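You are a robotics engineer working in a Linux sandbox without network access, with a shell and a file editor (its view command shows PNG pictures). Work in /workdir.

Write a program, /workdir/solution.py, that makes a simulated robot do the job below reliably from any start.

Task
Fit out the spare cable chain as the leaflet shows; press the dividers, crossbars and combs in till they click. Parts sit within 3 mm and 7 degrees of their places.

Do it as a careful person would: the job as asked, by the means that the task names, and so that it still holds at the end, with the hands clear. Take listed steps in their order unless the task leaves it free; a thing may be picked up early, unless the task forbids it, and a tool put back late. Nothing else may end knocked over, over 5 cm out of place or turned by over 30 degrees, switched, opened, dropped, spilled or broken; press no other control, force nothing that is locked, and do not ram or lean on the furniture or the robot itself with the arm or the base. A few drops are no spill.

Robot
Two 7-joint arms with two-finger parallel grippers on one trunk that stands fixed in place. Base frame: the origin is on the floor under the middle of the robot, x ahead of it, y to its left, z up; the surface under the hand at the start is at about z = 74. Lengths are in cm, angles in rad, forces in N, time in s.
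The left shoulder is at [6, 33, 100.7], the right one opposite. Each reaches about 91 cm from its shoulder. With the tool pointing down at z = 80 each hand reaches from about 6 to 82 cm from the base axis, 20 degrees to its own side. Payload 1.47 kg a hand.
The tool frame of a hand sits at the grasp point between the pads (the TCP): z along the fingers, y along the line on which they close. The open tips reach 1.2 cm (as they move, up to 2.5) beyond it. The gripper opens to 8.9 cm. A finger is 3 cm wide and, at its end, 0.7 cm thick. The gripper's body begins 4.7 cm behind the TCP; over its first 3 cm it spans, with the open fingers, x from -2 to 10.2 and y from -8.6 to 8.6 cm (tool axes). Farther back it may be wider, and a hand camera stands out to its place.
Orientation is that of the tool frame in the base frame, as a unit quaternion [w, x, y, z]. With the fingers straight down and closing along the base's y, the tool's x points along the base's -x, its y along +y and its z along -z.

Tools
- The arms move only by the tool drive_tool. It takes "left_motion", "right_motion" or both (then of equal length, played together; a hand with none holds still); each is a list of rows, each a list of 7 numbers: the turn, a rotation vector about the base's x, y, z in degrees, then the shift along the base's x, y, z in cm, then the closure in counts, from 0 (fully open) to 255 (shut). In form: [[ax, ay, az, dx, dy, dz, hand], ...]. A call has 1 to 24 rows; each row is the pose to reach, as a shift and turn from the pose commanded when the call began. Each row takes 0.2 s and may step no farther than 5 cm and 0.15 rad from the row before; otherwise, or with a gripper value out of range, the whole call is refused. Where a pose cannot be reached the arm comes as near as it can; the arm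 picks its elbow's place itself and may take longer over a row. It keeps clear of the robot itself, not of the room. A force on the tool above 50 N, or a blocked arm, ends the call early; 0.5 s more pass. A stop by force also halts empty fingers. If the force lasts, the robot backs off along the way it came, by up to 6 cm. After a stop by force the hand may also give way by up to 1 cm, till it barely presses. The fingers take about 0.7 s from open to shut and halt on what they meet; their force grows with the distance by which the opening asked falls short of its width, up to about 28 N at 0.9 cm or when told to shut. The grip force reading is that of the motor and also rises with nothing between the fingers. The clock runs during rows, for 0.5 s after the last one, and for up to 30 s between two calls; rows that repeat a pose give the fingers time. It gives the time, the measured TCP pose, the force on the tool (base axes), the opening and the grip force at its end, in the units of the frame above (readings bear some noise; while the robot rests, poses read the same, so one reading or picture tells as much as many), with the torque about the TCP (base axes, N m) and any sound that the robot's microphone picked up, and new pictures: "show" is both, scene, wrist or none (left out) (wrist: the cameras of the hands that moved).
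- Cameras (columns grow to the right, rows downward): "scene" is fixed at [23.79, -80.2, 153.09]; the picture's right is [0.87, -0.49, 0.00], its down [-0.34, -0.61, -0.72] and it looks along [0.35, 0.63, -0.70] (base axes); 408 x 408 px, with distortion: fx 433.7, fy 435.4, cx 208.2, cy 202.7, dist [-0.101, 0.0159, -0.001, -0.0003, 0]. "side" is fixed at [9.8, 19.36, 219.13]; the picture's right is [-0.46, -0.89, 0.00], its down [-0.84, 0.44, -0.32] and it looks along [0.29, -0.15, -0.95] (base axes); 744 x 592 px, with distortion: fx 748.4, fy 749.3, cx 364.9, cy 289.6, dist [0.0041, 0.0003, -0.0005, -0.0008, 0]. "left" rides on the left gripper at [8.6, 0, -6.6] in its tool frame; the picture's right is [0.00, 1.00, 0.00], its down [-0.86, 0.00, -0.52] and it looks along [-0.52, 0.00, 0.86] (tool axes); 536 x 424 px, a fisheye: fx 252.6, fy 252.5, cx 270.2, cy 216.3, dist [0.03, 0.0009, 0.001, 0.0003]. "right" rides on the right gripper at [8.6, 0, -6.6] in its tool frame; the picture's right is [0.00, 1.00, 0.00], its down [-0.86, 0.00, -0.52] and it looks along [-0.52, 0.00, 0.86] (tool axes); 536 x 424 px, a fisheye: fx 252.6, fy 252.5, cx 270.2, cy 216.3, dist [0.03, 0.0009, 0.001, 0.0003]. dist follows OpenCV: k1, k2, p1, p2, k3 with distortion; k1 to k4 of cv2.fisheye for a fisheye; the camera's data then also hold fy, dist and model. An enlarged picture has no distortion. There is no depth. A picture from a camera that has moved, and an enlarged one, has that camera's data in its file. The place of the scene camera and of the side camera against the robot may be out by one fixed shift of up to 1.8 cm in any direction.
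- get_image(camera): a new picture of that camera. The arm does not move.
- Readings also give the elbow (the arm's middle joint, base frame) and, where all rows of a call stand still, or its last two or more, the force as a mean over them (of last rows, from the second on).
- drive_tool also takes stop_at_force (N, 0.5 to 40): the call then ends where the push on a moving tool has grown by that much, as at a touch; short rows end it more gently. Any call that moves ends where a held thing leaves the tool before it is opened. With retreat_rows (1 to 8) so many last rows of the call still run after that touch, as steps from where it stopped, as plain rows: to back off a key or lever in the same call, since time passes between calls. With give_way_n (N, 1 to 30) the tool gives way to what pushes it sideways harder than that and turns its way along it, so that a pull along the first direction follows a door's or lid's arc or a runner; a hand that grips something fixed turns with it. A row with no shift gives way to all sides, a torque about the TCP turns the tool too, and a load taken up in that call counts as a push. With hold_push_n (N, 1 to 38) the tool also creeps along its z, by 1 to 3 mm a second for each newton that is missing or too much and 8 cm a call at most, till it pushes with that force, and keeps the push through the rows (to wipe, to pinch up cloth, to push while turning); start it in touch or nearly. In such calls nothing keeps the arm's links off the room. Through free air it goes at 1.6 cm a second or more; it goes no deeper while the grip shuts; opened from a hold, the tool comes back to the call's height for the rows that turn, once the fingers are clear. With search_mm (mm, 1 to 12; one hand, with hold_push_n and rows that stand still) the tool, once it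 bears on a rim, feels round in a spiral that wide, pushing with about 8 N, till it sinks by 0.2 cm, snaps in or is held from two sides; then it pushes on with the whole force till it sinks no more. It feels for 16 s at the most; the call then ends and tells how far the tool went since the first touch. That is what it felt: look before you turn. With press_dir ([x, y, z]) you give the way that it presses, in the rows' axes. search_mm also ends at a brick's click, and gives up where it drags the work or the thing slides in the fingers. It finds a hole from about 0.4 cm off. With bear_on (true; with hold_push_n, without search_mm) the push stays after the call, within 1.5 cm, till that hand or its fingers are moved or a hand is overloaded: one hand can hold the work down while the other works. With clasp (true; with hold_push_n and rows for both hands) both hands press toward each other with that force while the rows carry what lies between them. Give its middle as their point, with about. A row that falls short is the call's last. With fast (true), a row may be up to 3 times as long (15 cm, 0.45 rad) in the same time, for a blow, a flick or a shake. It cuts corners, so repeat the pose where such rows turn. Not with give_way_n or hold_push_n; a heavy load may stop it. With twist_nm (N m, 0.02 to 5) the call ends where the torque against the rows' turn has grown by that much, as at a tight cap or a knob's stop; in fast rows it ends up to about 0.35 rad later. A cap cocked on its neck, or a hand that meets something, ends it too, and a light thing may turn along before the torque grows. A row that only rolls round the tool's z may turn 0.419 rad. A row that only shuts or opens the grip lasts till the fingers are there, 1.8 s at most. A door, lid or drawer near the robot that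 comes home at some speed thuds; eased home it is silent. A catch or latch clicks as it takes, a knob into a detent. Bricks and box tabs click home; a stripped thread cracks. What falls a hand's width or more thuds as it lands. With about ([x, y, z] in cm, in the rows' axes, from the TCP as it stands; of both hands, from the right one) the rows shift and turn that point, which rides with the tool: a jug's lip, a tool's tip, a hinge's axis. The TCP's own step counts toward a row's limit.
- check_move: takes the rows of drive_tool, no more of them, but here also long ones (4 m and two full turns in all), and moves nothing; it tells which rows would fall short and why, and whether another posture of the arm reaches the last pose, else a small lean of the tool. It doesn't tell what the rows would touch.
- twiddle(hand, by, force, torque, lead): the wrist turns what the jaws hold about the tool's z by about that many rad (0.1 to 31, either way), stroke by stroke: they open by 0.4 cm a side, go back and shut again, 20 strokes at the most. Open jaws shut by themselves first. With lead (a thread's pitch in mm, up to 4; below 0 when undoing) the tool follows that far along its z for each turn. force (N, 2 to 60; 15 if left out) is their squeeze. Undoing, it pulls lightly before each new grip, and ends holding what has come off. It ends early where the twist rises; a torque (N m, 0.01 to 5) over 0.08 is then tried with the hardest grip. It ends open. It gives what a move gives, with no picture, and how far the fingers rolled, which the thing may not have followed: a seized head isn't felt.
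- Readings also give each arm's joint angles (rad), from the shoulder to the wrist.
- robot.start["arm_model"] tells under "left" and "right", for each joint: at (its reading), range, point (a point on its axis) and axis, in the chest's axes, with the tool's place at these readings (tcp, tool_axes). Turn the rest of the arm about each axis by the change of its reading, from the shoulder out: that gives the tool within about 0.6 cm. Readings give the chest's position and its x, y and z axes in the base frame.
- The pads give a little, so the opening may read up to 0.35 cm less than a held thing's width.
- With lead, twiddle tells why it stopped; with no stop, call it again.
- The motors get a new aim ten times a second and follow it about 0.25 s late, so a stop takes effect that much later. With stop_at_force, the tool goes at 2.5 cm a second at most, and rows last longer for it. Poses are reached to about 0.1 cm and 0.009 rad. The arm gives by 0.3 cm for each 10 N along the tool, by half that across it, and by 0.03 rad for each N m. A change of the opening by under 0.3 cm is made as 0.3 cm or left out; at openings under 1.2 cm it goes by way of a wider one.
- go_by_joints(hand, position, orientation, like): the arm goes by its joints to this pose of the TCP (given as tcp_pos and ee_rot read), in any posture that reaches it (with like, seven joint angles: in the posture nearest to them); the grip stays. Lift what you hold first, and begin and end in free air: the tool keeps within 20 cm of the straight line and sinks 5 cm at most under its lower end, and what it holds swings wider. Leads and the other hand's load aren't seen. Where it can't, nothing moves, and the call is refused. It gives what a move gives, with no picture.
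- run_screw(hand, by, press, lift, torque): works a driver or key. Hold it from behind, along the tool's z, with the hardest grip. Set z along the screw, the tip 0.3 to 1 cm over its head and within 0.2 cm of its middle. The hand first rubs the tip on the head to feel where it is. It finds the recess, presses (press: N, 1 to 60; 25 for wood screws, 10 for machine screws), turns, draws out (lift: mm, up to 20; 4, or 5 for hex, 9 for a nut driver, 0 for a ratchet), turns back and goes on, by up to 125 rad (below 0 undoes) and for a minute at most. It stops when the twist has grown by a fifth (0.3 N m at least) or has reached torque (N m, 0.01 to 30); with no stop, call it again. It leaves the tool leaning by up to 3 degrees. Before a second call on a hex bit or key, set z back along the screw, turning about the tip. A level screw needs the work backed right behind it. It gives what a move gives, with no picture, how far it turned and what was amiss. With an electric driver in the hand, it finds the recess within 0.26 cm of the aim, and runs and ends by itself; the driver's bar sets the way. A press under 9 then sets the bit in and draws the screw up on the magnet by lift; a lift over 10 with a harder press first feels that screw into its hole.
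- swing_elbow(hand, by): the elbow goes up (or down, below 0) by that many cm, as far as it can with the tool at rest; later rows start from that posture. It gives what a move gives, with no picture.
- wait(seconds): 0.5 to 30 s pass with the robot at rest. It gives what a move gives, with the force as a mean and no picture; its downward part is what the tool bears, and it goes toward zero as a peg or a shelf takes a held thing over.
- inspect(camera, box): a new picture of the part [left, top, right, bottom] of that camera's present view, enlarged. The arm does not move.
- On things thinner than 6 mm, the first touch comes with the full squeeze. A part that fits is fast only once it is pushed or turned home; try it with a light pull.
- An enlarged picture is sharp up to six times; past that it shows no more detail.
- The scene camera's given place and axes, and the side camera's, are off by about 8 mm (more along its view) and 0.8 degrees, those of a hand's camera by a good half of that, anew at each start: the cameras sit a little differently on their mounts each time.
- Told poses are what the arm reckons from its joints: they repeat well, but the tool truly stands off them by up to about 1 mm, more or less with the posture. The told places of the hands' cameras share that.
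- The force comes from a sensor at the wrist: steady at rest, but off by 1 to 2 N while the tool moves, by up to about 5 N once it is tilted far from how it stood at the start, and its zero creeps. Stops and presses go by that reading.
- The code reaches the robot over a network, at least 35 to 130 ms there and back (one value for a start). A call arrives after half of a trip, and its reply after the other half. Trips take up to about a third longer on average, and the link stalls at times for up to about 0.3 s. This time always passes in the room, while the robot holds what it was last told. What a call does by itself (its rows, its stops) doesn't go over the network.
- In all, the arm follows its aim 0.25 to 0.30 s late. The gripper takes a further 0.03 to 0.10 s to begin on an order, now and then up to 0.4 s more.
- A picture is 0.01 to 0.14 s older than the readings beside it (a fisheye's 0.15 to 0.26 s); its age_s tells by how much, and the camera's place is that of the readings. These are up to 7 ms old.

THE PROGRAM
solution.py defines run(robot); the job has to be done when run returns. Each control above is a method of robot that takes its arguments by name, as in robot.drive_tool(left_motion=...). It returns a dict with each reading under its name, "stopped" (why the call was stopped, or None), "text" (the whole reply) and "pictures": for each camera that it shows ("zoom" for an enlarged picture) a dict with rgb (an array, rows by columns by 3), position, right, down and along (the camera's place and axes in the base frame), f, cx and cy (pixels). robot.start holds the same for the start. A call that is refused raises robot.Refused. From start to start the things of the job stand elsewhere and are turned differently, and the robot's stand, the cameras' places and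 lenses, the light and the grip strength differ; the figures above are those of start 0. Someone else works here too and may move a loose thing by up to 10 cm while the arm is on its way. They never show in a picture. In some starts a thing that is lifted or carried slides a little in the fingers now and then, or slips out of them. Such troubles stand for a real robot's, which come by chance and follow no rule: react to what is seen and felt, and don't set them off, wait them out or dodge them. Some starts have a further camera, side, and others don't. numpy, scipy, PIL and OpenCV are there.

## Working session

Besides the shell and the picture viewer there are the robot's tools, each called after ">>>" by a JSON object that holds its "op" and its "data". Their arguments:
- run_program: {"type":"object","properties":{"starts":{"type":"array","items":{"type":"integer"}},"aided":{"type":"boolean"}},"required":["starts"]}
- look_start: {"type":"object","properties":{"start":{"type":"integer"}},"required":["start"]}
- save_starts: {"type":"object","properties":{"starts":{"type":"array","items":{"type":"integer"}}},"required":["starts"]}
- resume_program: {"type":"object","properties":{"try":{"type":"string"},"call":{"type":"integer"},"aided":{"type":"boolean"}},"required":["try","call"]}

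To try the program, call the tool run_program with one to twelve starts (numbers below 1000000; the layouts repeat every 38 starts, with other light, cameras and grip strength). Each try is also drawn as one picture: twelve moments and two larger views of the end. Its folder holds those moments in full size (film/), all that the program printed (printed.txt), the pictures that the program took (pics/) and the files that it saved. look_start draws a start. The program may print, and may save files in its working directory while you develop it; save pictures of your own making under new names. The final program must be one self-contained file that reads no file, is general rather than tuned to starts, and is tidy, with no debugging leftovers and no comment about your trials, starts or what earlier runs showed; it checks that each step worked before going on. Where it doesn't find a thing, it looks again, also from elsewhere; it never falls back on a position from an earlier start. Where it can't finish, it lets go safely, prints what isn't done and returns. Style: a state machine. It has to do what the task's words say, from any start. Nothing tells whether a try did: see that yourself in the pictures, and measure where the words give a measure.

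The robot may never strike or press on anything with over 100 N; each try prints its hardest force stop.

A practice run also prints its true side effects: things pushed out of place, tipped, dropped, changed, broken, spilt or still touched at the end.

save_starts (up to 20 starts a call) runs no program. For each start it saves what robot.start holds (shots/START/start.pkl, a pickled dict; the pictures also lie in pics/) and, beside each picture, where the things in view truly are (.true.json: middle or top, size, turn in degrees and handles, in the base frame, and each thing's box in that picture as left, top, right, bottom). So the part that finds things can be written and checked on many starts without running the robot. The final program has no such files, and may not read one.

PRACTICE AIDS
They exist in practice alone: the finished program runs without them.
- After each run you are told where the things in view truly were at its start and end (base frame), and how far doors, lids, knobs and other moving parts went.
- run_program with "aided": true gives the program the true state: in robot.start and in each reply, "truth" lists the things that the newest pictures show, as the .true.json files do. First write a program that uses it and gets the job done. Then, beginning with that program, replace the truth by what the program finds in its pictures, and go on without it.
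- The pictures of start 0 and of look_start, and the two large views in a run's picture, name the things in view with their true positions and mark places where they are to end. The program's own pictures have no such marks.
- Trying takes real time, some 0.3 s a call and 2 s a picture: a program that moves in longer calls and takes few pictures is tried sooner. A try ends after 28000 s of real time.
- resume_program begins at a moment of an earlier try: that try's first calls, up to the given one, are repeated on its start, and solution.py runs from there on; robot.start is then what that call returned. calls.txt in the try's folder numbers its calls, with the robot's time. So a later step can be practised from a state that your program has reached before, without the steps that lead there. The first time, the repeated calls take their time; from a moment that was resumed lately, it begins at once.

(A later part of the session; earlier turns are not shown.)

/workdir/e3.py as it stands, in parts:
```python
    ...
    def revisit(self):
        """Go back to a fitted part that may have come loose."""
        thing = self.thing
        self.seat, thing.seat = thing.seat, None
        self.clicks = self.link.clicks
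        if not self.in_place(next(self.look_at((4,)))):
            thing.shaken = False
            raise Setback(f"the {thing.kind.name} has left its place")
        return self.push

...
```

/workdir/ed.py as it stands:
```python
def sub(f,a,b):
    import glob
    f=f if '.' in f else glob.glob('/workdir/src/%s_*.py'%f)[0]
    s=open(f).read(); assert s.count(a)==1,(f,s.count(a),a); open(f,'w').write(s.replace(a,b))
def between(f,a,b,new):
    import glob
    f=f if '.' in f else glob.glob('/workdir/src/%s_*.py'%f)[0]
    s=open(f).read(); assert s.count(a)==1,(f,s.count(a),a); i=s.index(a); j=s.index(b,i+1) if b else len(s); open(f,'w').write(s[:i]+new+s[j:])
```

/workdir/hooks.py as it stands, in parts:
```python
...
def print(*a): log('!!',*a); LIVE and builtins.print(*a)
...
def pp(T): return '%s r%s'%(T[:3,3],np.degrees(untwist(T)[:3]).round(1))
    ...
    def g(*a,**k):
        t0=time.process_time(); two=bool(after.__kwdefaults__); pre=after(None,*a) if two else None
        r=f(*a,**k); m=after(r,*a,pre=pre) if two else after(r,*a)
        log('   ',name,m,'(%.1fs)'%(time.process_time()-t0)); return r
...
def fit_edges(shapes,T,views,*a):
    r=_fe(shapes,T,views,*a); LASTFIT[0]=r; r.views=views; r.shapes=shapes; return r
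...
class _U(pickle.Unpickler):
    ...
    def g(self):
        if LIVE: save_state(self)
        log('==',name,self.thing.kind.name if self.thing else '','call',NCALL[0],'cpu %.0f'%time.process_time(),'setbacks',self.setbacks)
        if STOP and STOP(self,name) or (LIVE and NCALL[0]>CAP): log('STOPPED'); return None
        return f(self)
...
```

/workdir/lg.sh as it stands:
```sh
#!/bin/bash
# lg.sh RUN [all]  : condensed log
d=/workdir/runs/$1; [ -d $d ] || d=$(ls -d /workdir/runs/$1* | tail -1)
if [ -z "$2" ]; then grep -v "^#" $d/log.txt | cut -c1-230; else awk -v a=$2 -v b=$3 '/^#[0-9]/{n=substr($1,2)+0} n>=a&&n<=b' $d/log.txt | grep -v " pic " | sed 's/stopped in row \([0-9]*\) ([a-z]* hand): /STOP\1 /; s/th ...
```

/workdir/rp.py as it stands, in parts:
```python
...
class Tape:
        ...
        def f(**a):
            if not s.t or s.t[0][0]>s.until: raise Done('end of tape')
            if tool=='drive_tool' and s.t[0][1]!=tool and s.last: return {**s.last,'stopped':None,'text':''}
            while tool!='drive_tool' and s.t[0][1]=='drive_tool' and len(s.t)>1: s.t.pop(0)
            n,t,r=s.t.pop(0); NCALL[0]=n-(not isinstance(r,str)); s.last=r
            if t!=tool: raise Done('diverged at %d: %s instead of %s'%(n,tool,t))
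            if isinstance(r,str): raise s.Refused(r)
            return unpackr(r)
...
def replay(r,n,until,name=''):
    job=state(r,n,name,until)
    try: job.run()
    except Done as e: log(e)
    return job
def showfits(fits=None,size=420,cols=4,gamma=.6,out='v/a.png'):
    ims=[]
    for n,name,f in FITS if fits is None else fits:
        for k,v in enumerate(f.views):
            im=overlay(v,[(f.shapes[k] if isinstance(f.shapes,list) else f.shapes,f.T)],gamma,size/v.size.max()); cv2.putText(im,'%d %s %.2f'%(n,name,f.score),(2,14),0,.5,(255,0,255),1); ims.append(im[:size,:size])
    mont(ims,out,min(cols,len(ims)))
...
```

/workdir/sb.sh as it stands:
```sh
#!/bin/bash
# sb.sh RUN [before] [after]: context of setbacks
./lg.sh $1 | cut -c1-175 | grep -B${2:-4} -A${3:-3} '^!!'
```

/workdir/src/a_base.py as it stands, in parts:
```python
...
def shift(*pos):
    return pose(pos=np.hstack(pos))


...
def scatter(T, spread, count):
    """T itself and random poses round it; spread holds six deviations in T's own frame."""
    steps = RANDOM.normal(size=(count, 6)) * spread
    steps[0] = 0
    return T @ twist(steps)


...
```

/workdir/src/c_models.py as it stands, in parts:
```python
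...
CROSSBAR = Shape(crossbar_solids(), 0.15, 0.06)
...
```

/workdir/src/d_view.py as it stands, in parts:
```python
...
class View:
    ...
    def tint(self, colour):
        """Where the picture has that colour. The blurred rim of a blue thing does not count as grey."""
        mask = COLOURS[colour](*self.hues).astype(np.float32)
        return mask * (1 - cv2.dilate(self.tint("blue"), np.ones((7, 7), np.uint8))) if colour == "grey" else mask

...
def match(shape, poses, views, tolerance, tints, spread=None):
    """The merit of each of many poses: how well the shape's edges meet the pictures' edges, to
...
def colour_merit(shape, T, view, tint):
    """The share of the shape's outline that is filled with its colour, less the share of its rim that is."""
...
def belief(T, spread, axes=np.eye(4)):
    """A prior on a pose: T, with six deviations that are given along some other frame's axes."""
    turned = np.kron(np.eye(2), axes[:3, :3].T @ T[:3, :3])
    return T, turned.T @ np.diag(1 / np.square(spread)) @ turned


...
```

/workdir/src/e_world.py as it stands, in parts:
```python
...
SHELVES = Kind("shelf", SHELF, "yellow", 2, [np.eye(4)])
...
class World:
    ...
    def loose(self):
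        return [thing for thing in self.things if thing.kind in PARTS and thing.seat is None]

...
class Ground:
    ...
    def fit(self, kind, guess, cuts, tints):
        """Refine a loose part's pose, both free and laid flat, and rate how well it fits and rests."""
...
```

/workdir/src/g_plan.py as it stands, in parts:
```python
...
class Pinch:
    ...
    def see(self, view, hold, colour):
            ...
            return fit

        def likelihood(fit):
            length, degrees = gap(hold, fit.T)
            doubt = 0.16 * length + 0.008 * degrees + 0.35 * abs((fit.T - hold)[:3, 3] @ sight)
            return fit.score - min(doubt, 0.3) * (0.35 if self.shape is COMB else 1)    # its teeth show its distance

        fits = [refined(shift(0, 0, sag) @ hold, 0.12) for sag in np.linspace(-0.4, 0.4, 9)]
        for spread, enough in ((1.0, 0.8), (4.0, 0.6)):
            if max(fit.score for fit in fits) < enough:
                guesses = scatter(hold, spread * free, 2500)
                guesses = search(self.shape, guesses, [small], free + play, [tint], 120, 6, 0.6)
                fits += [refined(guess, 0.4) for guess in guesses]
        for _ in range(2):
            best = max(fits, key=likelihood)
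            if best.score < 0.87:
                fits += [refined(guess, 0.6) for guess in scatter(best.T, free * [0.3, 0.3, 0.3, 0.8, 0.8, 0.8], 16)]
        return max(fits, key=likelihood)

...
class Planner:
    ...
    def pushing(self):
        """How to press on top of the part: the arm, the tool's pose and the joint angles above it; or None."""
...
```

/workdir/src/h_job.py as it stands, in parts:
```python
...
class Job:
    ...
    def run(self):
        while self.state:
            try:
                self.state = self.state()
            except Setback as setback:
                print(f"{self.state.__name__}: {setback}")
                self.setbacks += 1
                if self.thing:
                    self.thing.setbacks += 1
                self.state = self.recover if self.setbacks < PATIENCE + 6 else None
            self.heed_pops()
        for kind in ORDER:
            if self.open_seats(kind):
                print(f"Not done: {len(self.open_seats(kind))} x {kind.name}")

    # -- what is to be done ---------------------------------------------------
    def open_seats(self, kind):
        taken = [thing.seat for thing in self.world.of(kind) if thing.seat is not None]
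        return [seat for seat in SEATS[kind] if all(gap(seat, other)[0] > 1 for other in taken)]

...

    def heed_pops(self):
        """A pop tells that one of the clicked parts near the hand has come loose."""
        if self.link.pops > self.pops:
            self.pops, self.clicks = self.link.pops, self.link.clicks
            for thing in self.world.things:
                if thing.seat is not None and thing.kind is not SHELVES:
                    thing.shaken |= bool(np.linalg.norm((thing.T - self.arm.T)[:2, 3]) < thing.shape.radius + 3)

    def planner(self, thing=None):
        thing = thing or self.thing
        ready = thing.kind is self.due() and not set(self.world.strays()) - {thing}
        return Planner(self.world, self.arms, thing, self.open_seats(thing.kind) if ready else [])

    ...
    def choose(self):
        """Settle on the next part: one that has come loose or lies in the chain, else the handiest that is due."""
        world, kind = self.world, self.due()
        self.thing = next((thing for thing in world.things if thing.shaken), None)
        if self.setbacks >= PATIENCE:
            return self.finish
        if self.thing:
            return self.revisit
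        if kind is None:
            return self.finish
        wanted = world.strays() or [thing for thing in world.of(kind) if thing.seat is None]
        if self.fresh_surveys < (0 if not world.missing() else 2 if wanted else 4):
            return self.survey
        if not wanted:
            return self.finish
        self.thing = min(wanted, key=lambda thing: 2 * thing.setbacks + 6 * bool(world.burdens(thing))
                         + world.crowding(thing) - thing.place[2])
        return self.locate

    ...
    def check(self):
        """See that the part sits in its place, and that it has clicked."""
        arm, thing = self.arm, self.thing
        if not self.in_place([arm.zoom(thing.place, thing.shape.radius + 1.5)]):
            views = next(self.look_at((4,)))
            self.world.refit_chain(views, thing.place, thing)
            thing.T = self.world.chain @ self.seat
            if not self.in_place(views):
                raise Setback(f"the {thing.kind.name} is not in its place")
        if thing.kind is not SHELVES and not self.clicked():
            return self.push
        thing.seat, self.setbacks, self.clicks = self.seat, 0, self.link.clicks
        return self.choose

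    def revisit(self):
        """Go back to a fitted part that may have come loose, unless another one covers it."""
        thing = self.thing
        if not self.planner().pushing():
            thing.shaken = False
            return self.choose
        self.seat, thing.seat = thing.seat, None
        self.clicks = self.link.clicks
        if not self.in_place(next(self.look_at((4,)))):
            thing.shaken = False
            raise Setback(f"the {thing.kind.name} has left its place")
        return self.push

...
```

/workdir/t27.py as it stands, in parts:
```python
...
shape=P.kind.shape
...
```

```bash
cd /workdir && python - <<'E'
from ed import *
sub('h','''                print(f"Not done: {len(self.open_seats(kind))} x {kind.name}")
''','''                print(f"Not done: {len(self.open_seats(kind))} x {kind.name}")
        if self.loosened() > 0:
            print(f"Not done: {self.loosened()} of the fitted parts came loose and could not be pressed in again")
''')
sub('h','''    def heed_pops(self):''','''    def loosened(self):
        """How many of the fitted parts are no longer fast, going by the clicks and pops."""
        fitted = sum(thing.seat is not None and thing.kind is not SHELVES for thing in self.world.things)
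        return fitted - self.link.clicks + self.link.pops

    def heed_pops(self):''')
sub('h','''        self.thing = next((thing for thing in world.things if thing.shaken), None)
''','''        shaken = [thing for thing in world.things if thing.shaken and thing.seat is not None and self.loosened() > 0]
        self.thing = next((thing for thing in shaken if self.planner(thing).pushing()), None)
''')
sub('h','''        """Go back to a fitted part that may have come loose, unless another one covers it."""
        thing = self.thing
        if not self.planner().pushing():
            thing.shaken = False
            return self.choose
''','''        """Go back to a fitted part that may have come loose."""
        thing = self.thing
''')
sub('h','''        thing.seat, self.setbacks, self.clicks = self.seat, 0, self.link.clicks
''','''        thing.seat, thing.shaken, self.setbacks, self.clicks = self.seat, False, 0, self.link.clicks
''')
E
grep -l 'heard.*pop' runs/0[34]*/log.txt | tr '\n' ' '; grep -h 'heard' runs/04[678]*/log.txt | sed 's/.*heard: //; s/stops so far.*//' | sort | uniq -c
cat > t47.py <<'E'
exec(open('rp.py').read())
job=replay('48_140',604,606,'measure')
job=replay('48_140',630,642,'measure')
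showfits(size=600)
E
./lg.sh 048_start140 612 650 | grep -v '^#'; python t47.py | cut -c1-150
```

```text
runs/039_start102/log.txt runs/039_start111/log.txt runs/040_start111/log.txt runs/044_start100/log.txt runs/045_start100/log.txt runs/047_start127/log.txt runs/048_start145/log.txt       1 pop
      1 pop 
    381 snap
      4 snap 
      6 thud
    see 0.39 n155 d[ 0.01  0.02 -0.01] r[ 0.3  0.9 -0.1] hold [-0.01  0.02  2.29]  (0.6s)
!! measure: the crossbar is not seen in the hand
== recover crossbar call 612 cpu 98 setbacks 3
== lay crossbar call 613 cpu 98 setbacks 3
== locate crossbar call 618 cpu 98 setbacks 3.5
    relocate True 0.00 d[-2.65  4.37 -0.01] r[  -0.1    0.1 -179.7] at [37.34  4.37 74.69] tilt 0  (0.6s)
== locate crossbar call 627 cpu 99 setbacks 3.75
    relocate True 0.00 d[ 0.07  0.03 -0.01] r[ 0. -0.  0.] at [37.41  4.4  74.68] tilt 0  (0.2s)
== decide crossbar call 635 cpu 99 setbacks 3.75
    pick left set pinch0 cost 1.2 gap 1.3 tilt 0 bite 0.78 (1.4s)
== pick crossbar call 635 cpu 101 setbacks 3.75
    verify 0.89 n190 d[ 0.    0.   -0.07] r[ 0.4  0.2 -0.1]  (0.1s)
== measure crossbar call 645 cpu 101 setbacks 3.75
    see 0.90 n150 d[-0.02 -0.01 -0.01] r[-0.   0.  -0.2] hold [-0.    0.01  2.31]  (0.1s)
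== carry crossbar call 647 cpu 101 setbacks 3.75
== align crossbar call 648 cpu 101 setbacks 3.75
== measure crossbar call 604 cpu 0 setbacks 0
#606 pic left [135, 137, 410, 412]
    see 0.39 n159 d[0.   0.03 0.04] r[ 0.3  0.  -0.1] hold [-0.02  0.02  2.33]  (0.7s)
!! measure: the crossbar is not seen in the hand
== recover crossbar call 606 cpu 1 setbacks 1
end of tape
== measure crossbar call 610 cpu 1 setbacks 2
#612 pic left [135, 137, 410, 412]
    see 0.39 n155 d[ 0.01  0.02 -0.01] r[ 0.3  0.9 -0.1] hold [-0.01  0.02  2.29]  (0.6s)
!! measure: the crossbar is not seen in the hand
== recover crossbar call 612 cpu 2 setbacks 3
#613 766 drive l 2  [65.82, 37.09, 89.02] F [0.5, -0.3, -0.4] w 2.21 28.2 
== lay crossbar call 613 cpu 2 setbacks 3
#614 769 go_by l 0  [39.97, -0.07, 89.02] F [0.5, -0.4, -0.4] w 2.21 27.4 
#615 770 drive l 4  [40.01, 0.04, 78.16] F [0.4, -0.3, -0.4] w 2.21 27.2 
#616 772 drive l 9 {'stop_at_force': 4} [40.0, -0.03, 76.96] F [0.3, -0.4, -0.5] w 2.21 27.6 
#617 774 drive l 2  [40.0, -0.03, 76.95] F [0.2, -0.6, 0.0] w 3.28 0.0 
#618 775 drive l 2  [40.02, 0.01, 80.89] F [0.3, -0.3, -0.3] w 3.28 0.0 
== locate crossbar call 618 cpu 2 setbacks 3.5
#619 776 drive l 3  [40.0, -0.01, 89.03] F [0.4, -0.4, -0.3] w 3.28 0.0 
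#620 778 go_by l 0  [35.97, 40.07, 99.97] F [0.2, -0.3, 0.0] w 3.28 0.0 
#621 780 go_by r 0  [32.19, -1.87, 92.42] F [-0.5, 0.0, -0.1] w 3.36 0.0 
#622 780 drive r 1  [32.23, -1.92, 92.45] F [-0.3, 0.0, -0.1] w 3.36 0.0 
#624 pic right [215, 42, 414, 240]
#625 783 drive r 3  [38.65, -8.22, 92.47] F [-0.5, -0.1, -0.4] w 3.36 0.1 
#627 pic right [127, 42, 326, 241]
    relocate True 0.00 d[-2.65  4.37 -0.01] r[  -0.1    0.1 -179.7] at [37.34  4.37 74.69] tilt 0  (0.7s)
== locate crossbar call 627 cpu 3 setbacks 3.75
#628 786 go_by r 0  [35.99, -40.05, 100.01] F [-0.7, 0.0, 0.4] w 3.36 0.0 
#629 788 go_by l 0  [41.69, 10.64, 93.0] F [0.4, -0.4, -0.3] w 3.28 0.0 
#630 789 drive l 1  [41.73, 10.69, 93.02] F [0.5, -0.3, 0.0] w 3.28 0.0 
#632 pic left [216, 42, 414, 241]
#633 792 drive l 3  [32.7, 10.71, 93.03] F [0.5, -0.5, -0.2] w 3.28 0.1 
#635 pic left [128, 42, 326, 240]
    relocate True 0.00 d[ 0.07  0.03 -0.01] r[ 0. -0.  0.] at [37.41  4.4  74.68] tilt 0  (0.2s)
== decide crossbar call 635 cpu 3 setbacks 3.75
    pick left set pinch0 cost 1.2 gap 1.3 tilt 0 bite 0.78 (2.1s)
== pick crossbar call 635 cpu 6 setbacks 3.75
#636 796 go_by l 0  [37.44, 4.41, 89.04] F [0.3, -0.5, 0.1] w 3.28 0.1 
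#637 797 drive l 2  [37.44, 4.41, 89.04] F [0.3, -0.5, -0.1] w 3.56 0.1 
#638 798 drive l 1  [37.35, 4.42, 86.03] F [0.5, -0.4, -0.6] w 3.56 0.1 
#640 pic left [165, 82, 377, 293]
    verify 0.89 n190 d[ 0.    0.   -0.07] r[ 0.4  0.2 -0.1]  (0.1s)
#641 800 drive l 2  [37.5, 4.34, 79.87] F [0.7, -0.3, -0.3] w 3.56 0.1 
#642 803 drive l 11 {'stop_at_force': 5} [37.42, 4.42, 76.93] F [0.3, -0.2, 0.0] w 3.56 0.1 
end of tape
```

View /workdir/v/a.png

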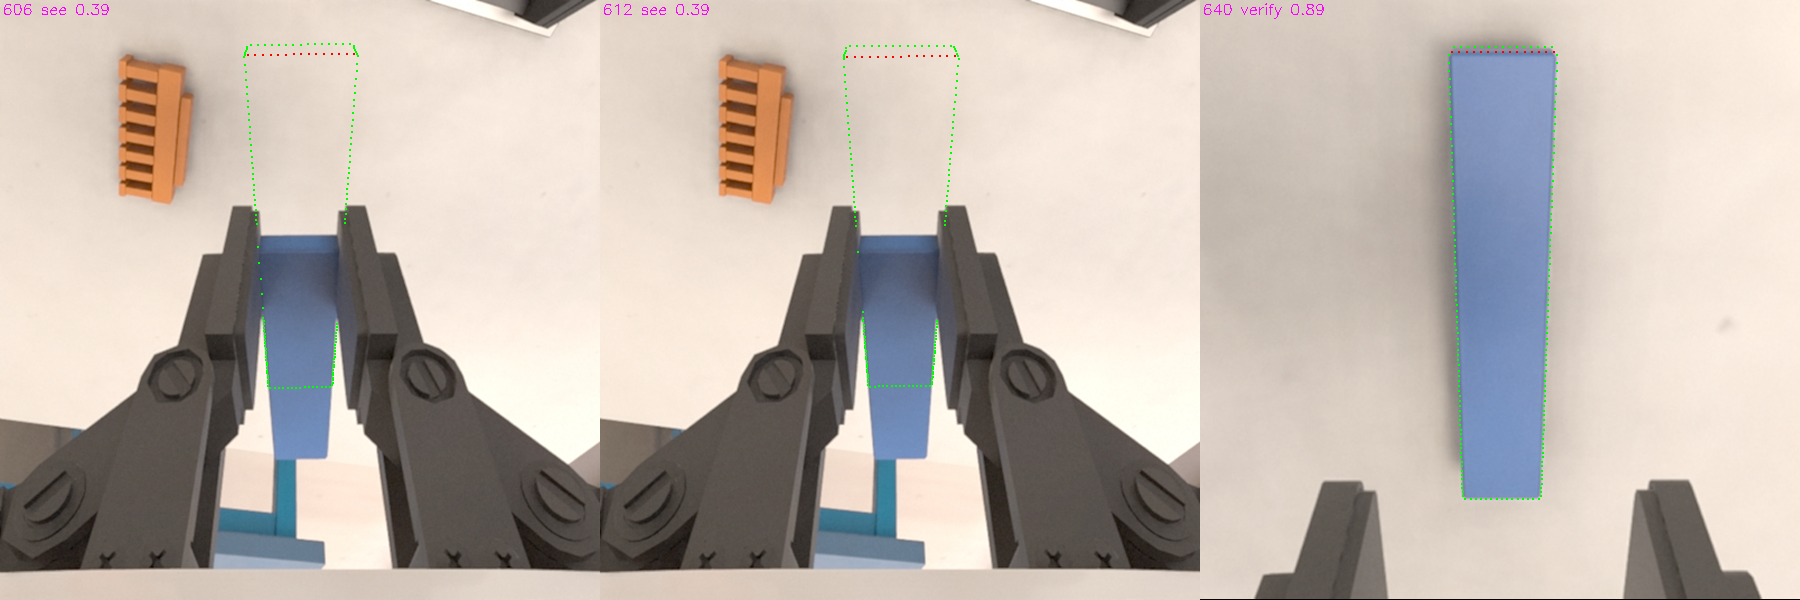

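```bash
cd /workdir && python - <<'E'
from ed import *
sub('g','''        for spread, enough in ((1.0, 0.8), (4.0, 0.6)):
            if max(fit.score for fit in fits) < enough:
                guesses = scatter(hold, spread * free, 2500)
''','''        far = free * np.r_[2, 2, 2, 1.6 * np.ptp(self.shape.corners, axis=0)]
        for spread, enough in ((free, 0.8), (4 * free, 0.6), (far, 0.55)):
            if max(fit.score for fit in fits) < enough:
                guesses = scatter(hold, spread, 2500)
''')
E
cat > t47.py <<'E'
exec(open('rp.py').read())
for n in (604,607,610): job=replay('48_140',n,n+2,'measure')
job=replay('47_131',152,154,'measure')
E
python t47.py | cut -c1-150; for s in 126 137 141 142; do ./sb.sh 048_start$s 6 5; echo; done
```

```text
== measure crossbar call 604 cpu 0 setbacks 0
#606 pic left [135, 137, 410, 412]
    see 0.39 n159 d[0.   0.03 0.04] r[ 0.3  0.  -0.1] hold [-0.02  0.02  2.33]  (0.7s)
!! measure: the crossbar is not seen in the hand
== recover crossbar call 606 cpu 1 setbacks 1
end of tape
== measure crossbar call 607 cpu 1 setbacks 1
#609 pic left [135, 137, 410, 412]
    see 0.40 n153 d[-0.03  0.03 -0.01] r[ 0.3  0.6 -0.1] hold [-0.05  0.02  2.28]  (0.6s)
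!! measure: the crossbar is not seen in the hand
== recover crossbar call 609 cpu 2 setbacks 2
end of tape
== measure crossbar call 610 cpu 2 setbacks 2
#612 pic left [135, 137, 410, 412]
    see 0.39 n155 d[ 0.01  0.02 -0.01] r[ 0.3  0.9 -0.1] hold [-0.01  0.02  2.29]  (0.6s)
!! measure: the crossbar is not seen in the hand
== recover crossbar call 612 cpu 2 setbacks 3
end of tape
== measure divider call 152 cpu 2 setbacks 0
#153 wait heard: thud
#154 pic right [205, 237, 326, 358]
    see 0.25 n215 d[0.   0.02 0.  ] r[ 0.  -0.   0.3] hold [-2.39  0.    2.24]  (0.9s)
!! measure: the divider is not seen in the hand
== recover divider call 154 cpu 3 setbacks 1
end of tape
== locate comb call 618 cpu 78 setbacks 0
    relocate True 0.00 d[0.04 0.01 0.02] r[-0.  -0.   0.1] at [ 73.78 -21.64  74.59] tilt 90  (0.4s)
== decide comb call 626 cpu 79 setbacks 0
    pick right pass pinch1 cost 4.4 gap 1.3 tilt 0 bite 0.78 (3.7s)
== pick comb call 626 cpu 83 setbacks 0
    verify 0.92 n298 d[ 0.02 -0.   -0.  ] r[ 0.2  0.2 -0.1]  (0.1s)
!! pick: the jaws shut to 0.0 cm on the comb, not to 3.8
== recover comb call 636 cpu 83 setbacks 1
== locate comb call 638 cpu 83 setbacks 1
    relocate True 0.00 d[-1.47 -9.79  0.  ] r[-0.   0.   3.6] at [ 72.31 -31.43  74.59] tilt 90  (1.0s)
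== locate comb call 646 cpu 84 setbacks 1.25
    relocate True 0.00 d[0.   0.03 0.01] r[ 0. -0.  0.] at [ 72.31 -31.4   74.6 ] tilt 90  (0.3s)

== locate divider call 337 cpu 94 setbacks 0
    relocate True 0.00 d[-0.16 -0.15  0.29] r[147.5  67.3  20.4] at [76.03 -7.32 74.73] tilt 98  (3.3s)
== decide divider call 346 cpu 98 setbacks 0
    pick right pass pinch0 cost 5.4 gap 1.3 tilt 28 bite 0.63 (1.3s)
== pick divider call 346 cpu 99 setbacks 0
    verify 0.62 n219 d[0.   0.12 0.  ] r[-0.1  0.1  0.6]  (0.0s)
!! pick: the jaws shut to 0.0 cm on the divider, not to 2.6
== recover divider call 356 cpu 99 setbacks 1
== locate divider call 358 cpu 99 setbacks 1
    relocate True 0.00 d[ 1.33 -0.78 -0.29] r[14.9  6.9 -2.2] at [77.37 -8.1  74.44] tilt 97  (1.9s)
== decide divider call 365 cpu 102 setbacks 1
    pick right lay pinch0 cost 9.9 gap 1.3 tilt 22 bite 0.50 (0.9s)

    pick left pass pinch1 cost 4.3 gap 1.3 tilt 0 bite 0.78 (7.7s)
== pick comb call 764 cpu 125 setbacks 0
    verify 0.88 n317 d[-0.05  0.02 -0.01] r[-0.   0.   0.1]  (0.1s)
== measure comb call 775 cpu 126 setbacks 0
    see 0.87 n263 d[ 0.01 -0.05  0.02] r[ 0.1 -0.  -0.2] hold [ 3.84 -0.01  1.95]  (0.1s)
== hand_over comb call 777 cpu 126 setbacks 0
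!! hand_over: the left arm was stopped: stopped (left hand): the held thing left the tool; the commanded pose is now the measured one
== recover comb call 778 cpu 126 setbacks 1
== locate comb call 780 cpu 126 setbacks 1
    relocate True 0.00 d[ 0.24 -1.29 -0.65] r[  5.7 -10.6 -27.7] at [35.84 -6.09 74.59] tilt 90  (0.5s)
== decide comb call 788 cpu 127 setbacks 1
    pick left pass pinch1 cost 4.3 gap 1.3 tilt 0 bite 0.78 (8.3s)

== carry divider call 256 cpu 54 setbacks 0
== align divider call 258 cpu 54 setbacks 0
    refit_chain True 0.82 n309 moved [ 0.07  0.03 -0.03] now [56.52  0.04 73.97] r[0.1 0.  0. ] (0.1s)
    see 0.71 n114 d[-0.05  0.01 -0.04] r[-0.   0.7 -0. ] hold [0.25 0.01 2.95]  (0.5s)
    refit_chain True 0.79 n315 moved [ 0.   -0.01 -0.  ] now [56.52  0.03 73.96] r[0.1 0.  0. ] (0.1s)
== insert divider call 265 cpu 55 setbacks 0
!! insert: the divider does not go in
== recover divider call 277 cpu 55 setbacks 1
== measure divider call 280 cpu 55 setbacks 1
    see 0.71 n116 d[ 0.   -0.02  0.  ] r[0. 0. 0.] hold [ 0.3  -0.02  2.99]  (0.4s)
== carry divider call 282 cpu 55 setbacks 1
== align divider call 283 cpu 55 setbacks 1
```

```bash
cd /workdir && cat > t47.py <<'E'
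exec(open('rp.py').read())
_s=search
def search(shape,guesses,views,spread,tints,*a):
    r=_s(shape,guesses,views,spread,tints,*a); builtins.print('search',guesses[:,:3,3].std(0),[ (T[:3,3].round(1).tolist(),round(float(match(shape,T[None],views,.05,tints)[0]),2)) for T in r])
    global V; V=views,tints; return r
job=replay('48_140',604,606,'measure'); arm=job.arm; f=FITS[0][2]
for x in np.arange(-6,-3.9,.2):
    T=shift(x,0,0)@arm.expected; g=fit_edges(CROSSBAR,T,f.views,np.geomspace(.15,.03,5),belief(T,[.04,.004,.004,.04,.1,.1]),.008)
    builtins.print('%.1f'%x,match(CROSSBAR,T[None],V[0],.05,V[1]),'%.2f'%g.score,g.count,pp(g.T),colour_merit(CROSSBAR,g.T,f.views[0],f.views[0].tint('blue')))
E
python t47.py | cut -c1-250
```

```text
== measure crossbar call 604 cpu 0 setbacks 0
#606 pic left [135, 137, 410, 412]
search [0.2 0.  0.2] [([-0.4, -0.0, 2.0], 0.19), ([-0.1, -0.0, 2.3], 0.18), ([-0.4, -0.0, 2.1], 0.18), ([-0.5, -0.0, 1.9], 0.18), ([-0.3, -0.0, 2.1], 0.18), ([-0.6, 0.0, 2.4], 0.16)]
search [0.78 0.   0.82] [([-2.1, 0.0, 3.1], 0.49), ([-1.4, 0.0, 3.6], 0.41), ([-2.0, 0.1, 1.3], 0.4), ([-1.1, -0.1, 3.0], 0.39), ([-1.9, 0.1, 1.1], 0.38), ([-1.4, 0.1, 2.5], 0.37)]
    see 0.39 n159 d[0.   0.03 0.04] r[ 0.3  0.  -0.1] hold [-0.02  0.02  2.33]  (0.7s)
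!! measure: the crossbar is not seen in the hand
== recover crossbar call 606 cpu 1 setbacks 1
end of tape
-6.0 [0.23] 0.72 173.0 [-6.02  0.04  2.33] r[-127.3 -126.9   -0.1] 0.7118714325828195
-5.8 [0.26] 0.73 171.0 [-5.82  0.04  2.33] r[-127.3 -126.9   -0.1] 0.716868636174035
-5.6 [0.23] 0.72 170.0 [-5.62  0.04  2.33] r[-127.3 -126.9   -0. ] 0.7258412598892895
-5.4 [0.3] 0.81 166.0 [-5.42  0.04  2.35] r[-127.1 -126.7   -0.5] 0.9205851619644723
-5.2 [0.42] 0.88 166.0 [-5.22  0.04  2.3 ] r[-127.2 -126.9   -0.1] 0.9077682293882413
-5.0 [0.27] 0.70 163.0 [-5.02  0.04  2.33] r[-127.3 -126.9   -0. ] 0.8591802737716058
-4.8 [0.23] 0.73 161.0 [-4.82  0.04  2.33] r[-127.3 -126.9   -0.1] 0.7549028121826448
-4.6 [0.25] 0.74 160.0 [-4.62  0.04  2.31] r[-127.2 -126.9   -0. ] 0.7032131215316874
-4.4 [0.23] 0.72 157.0 [-4.42  0.04  2.33] r[-127.3 -126.9   -0. ] 0.6733769537153018
-4.2 [0.19] 0.68 164.0 [-4.22  0.04  2.32] r[-127.2 -126.9   -0. ] 0.6530281253133634
-4.0 [0.24] 0.66 164.0 [-4.02  0.04  2.33] r[-127.2 -127.    -0. ] 0.629974526550532
```

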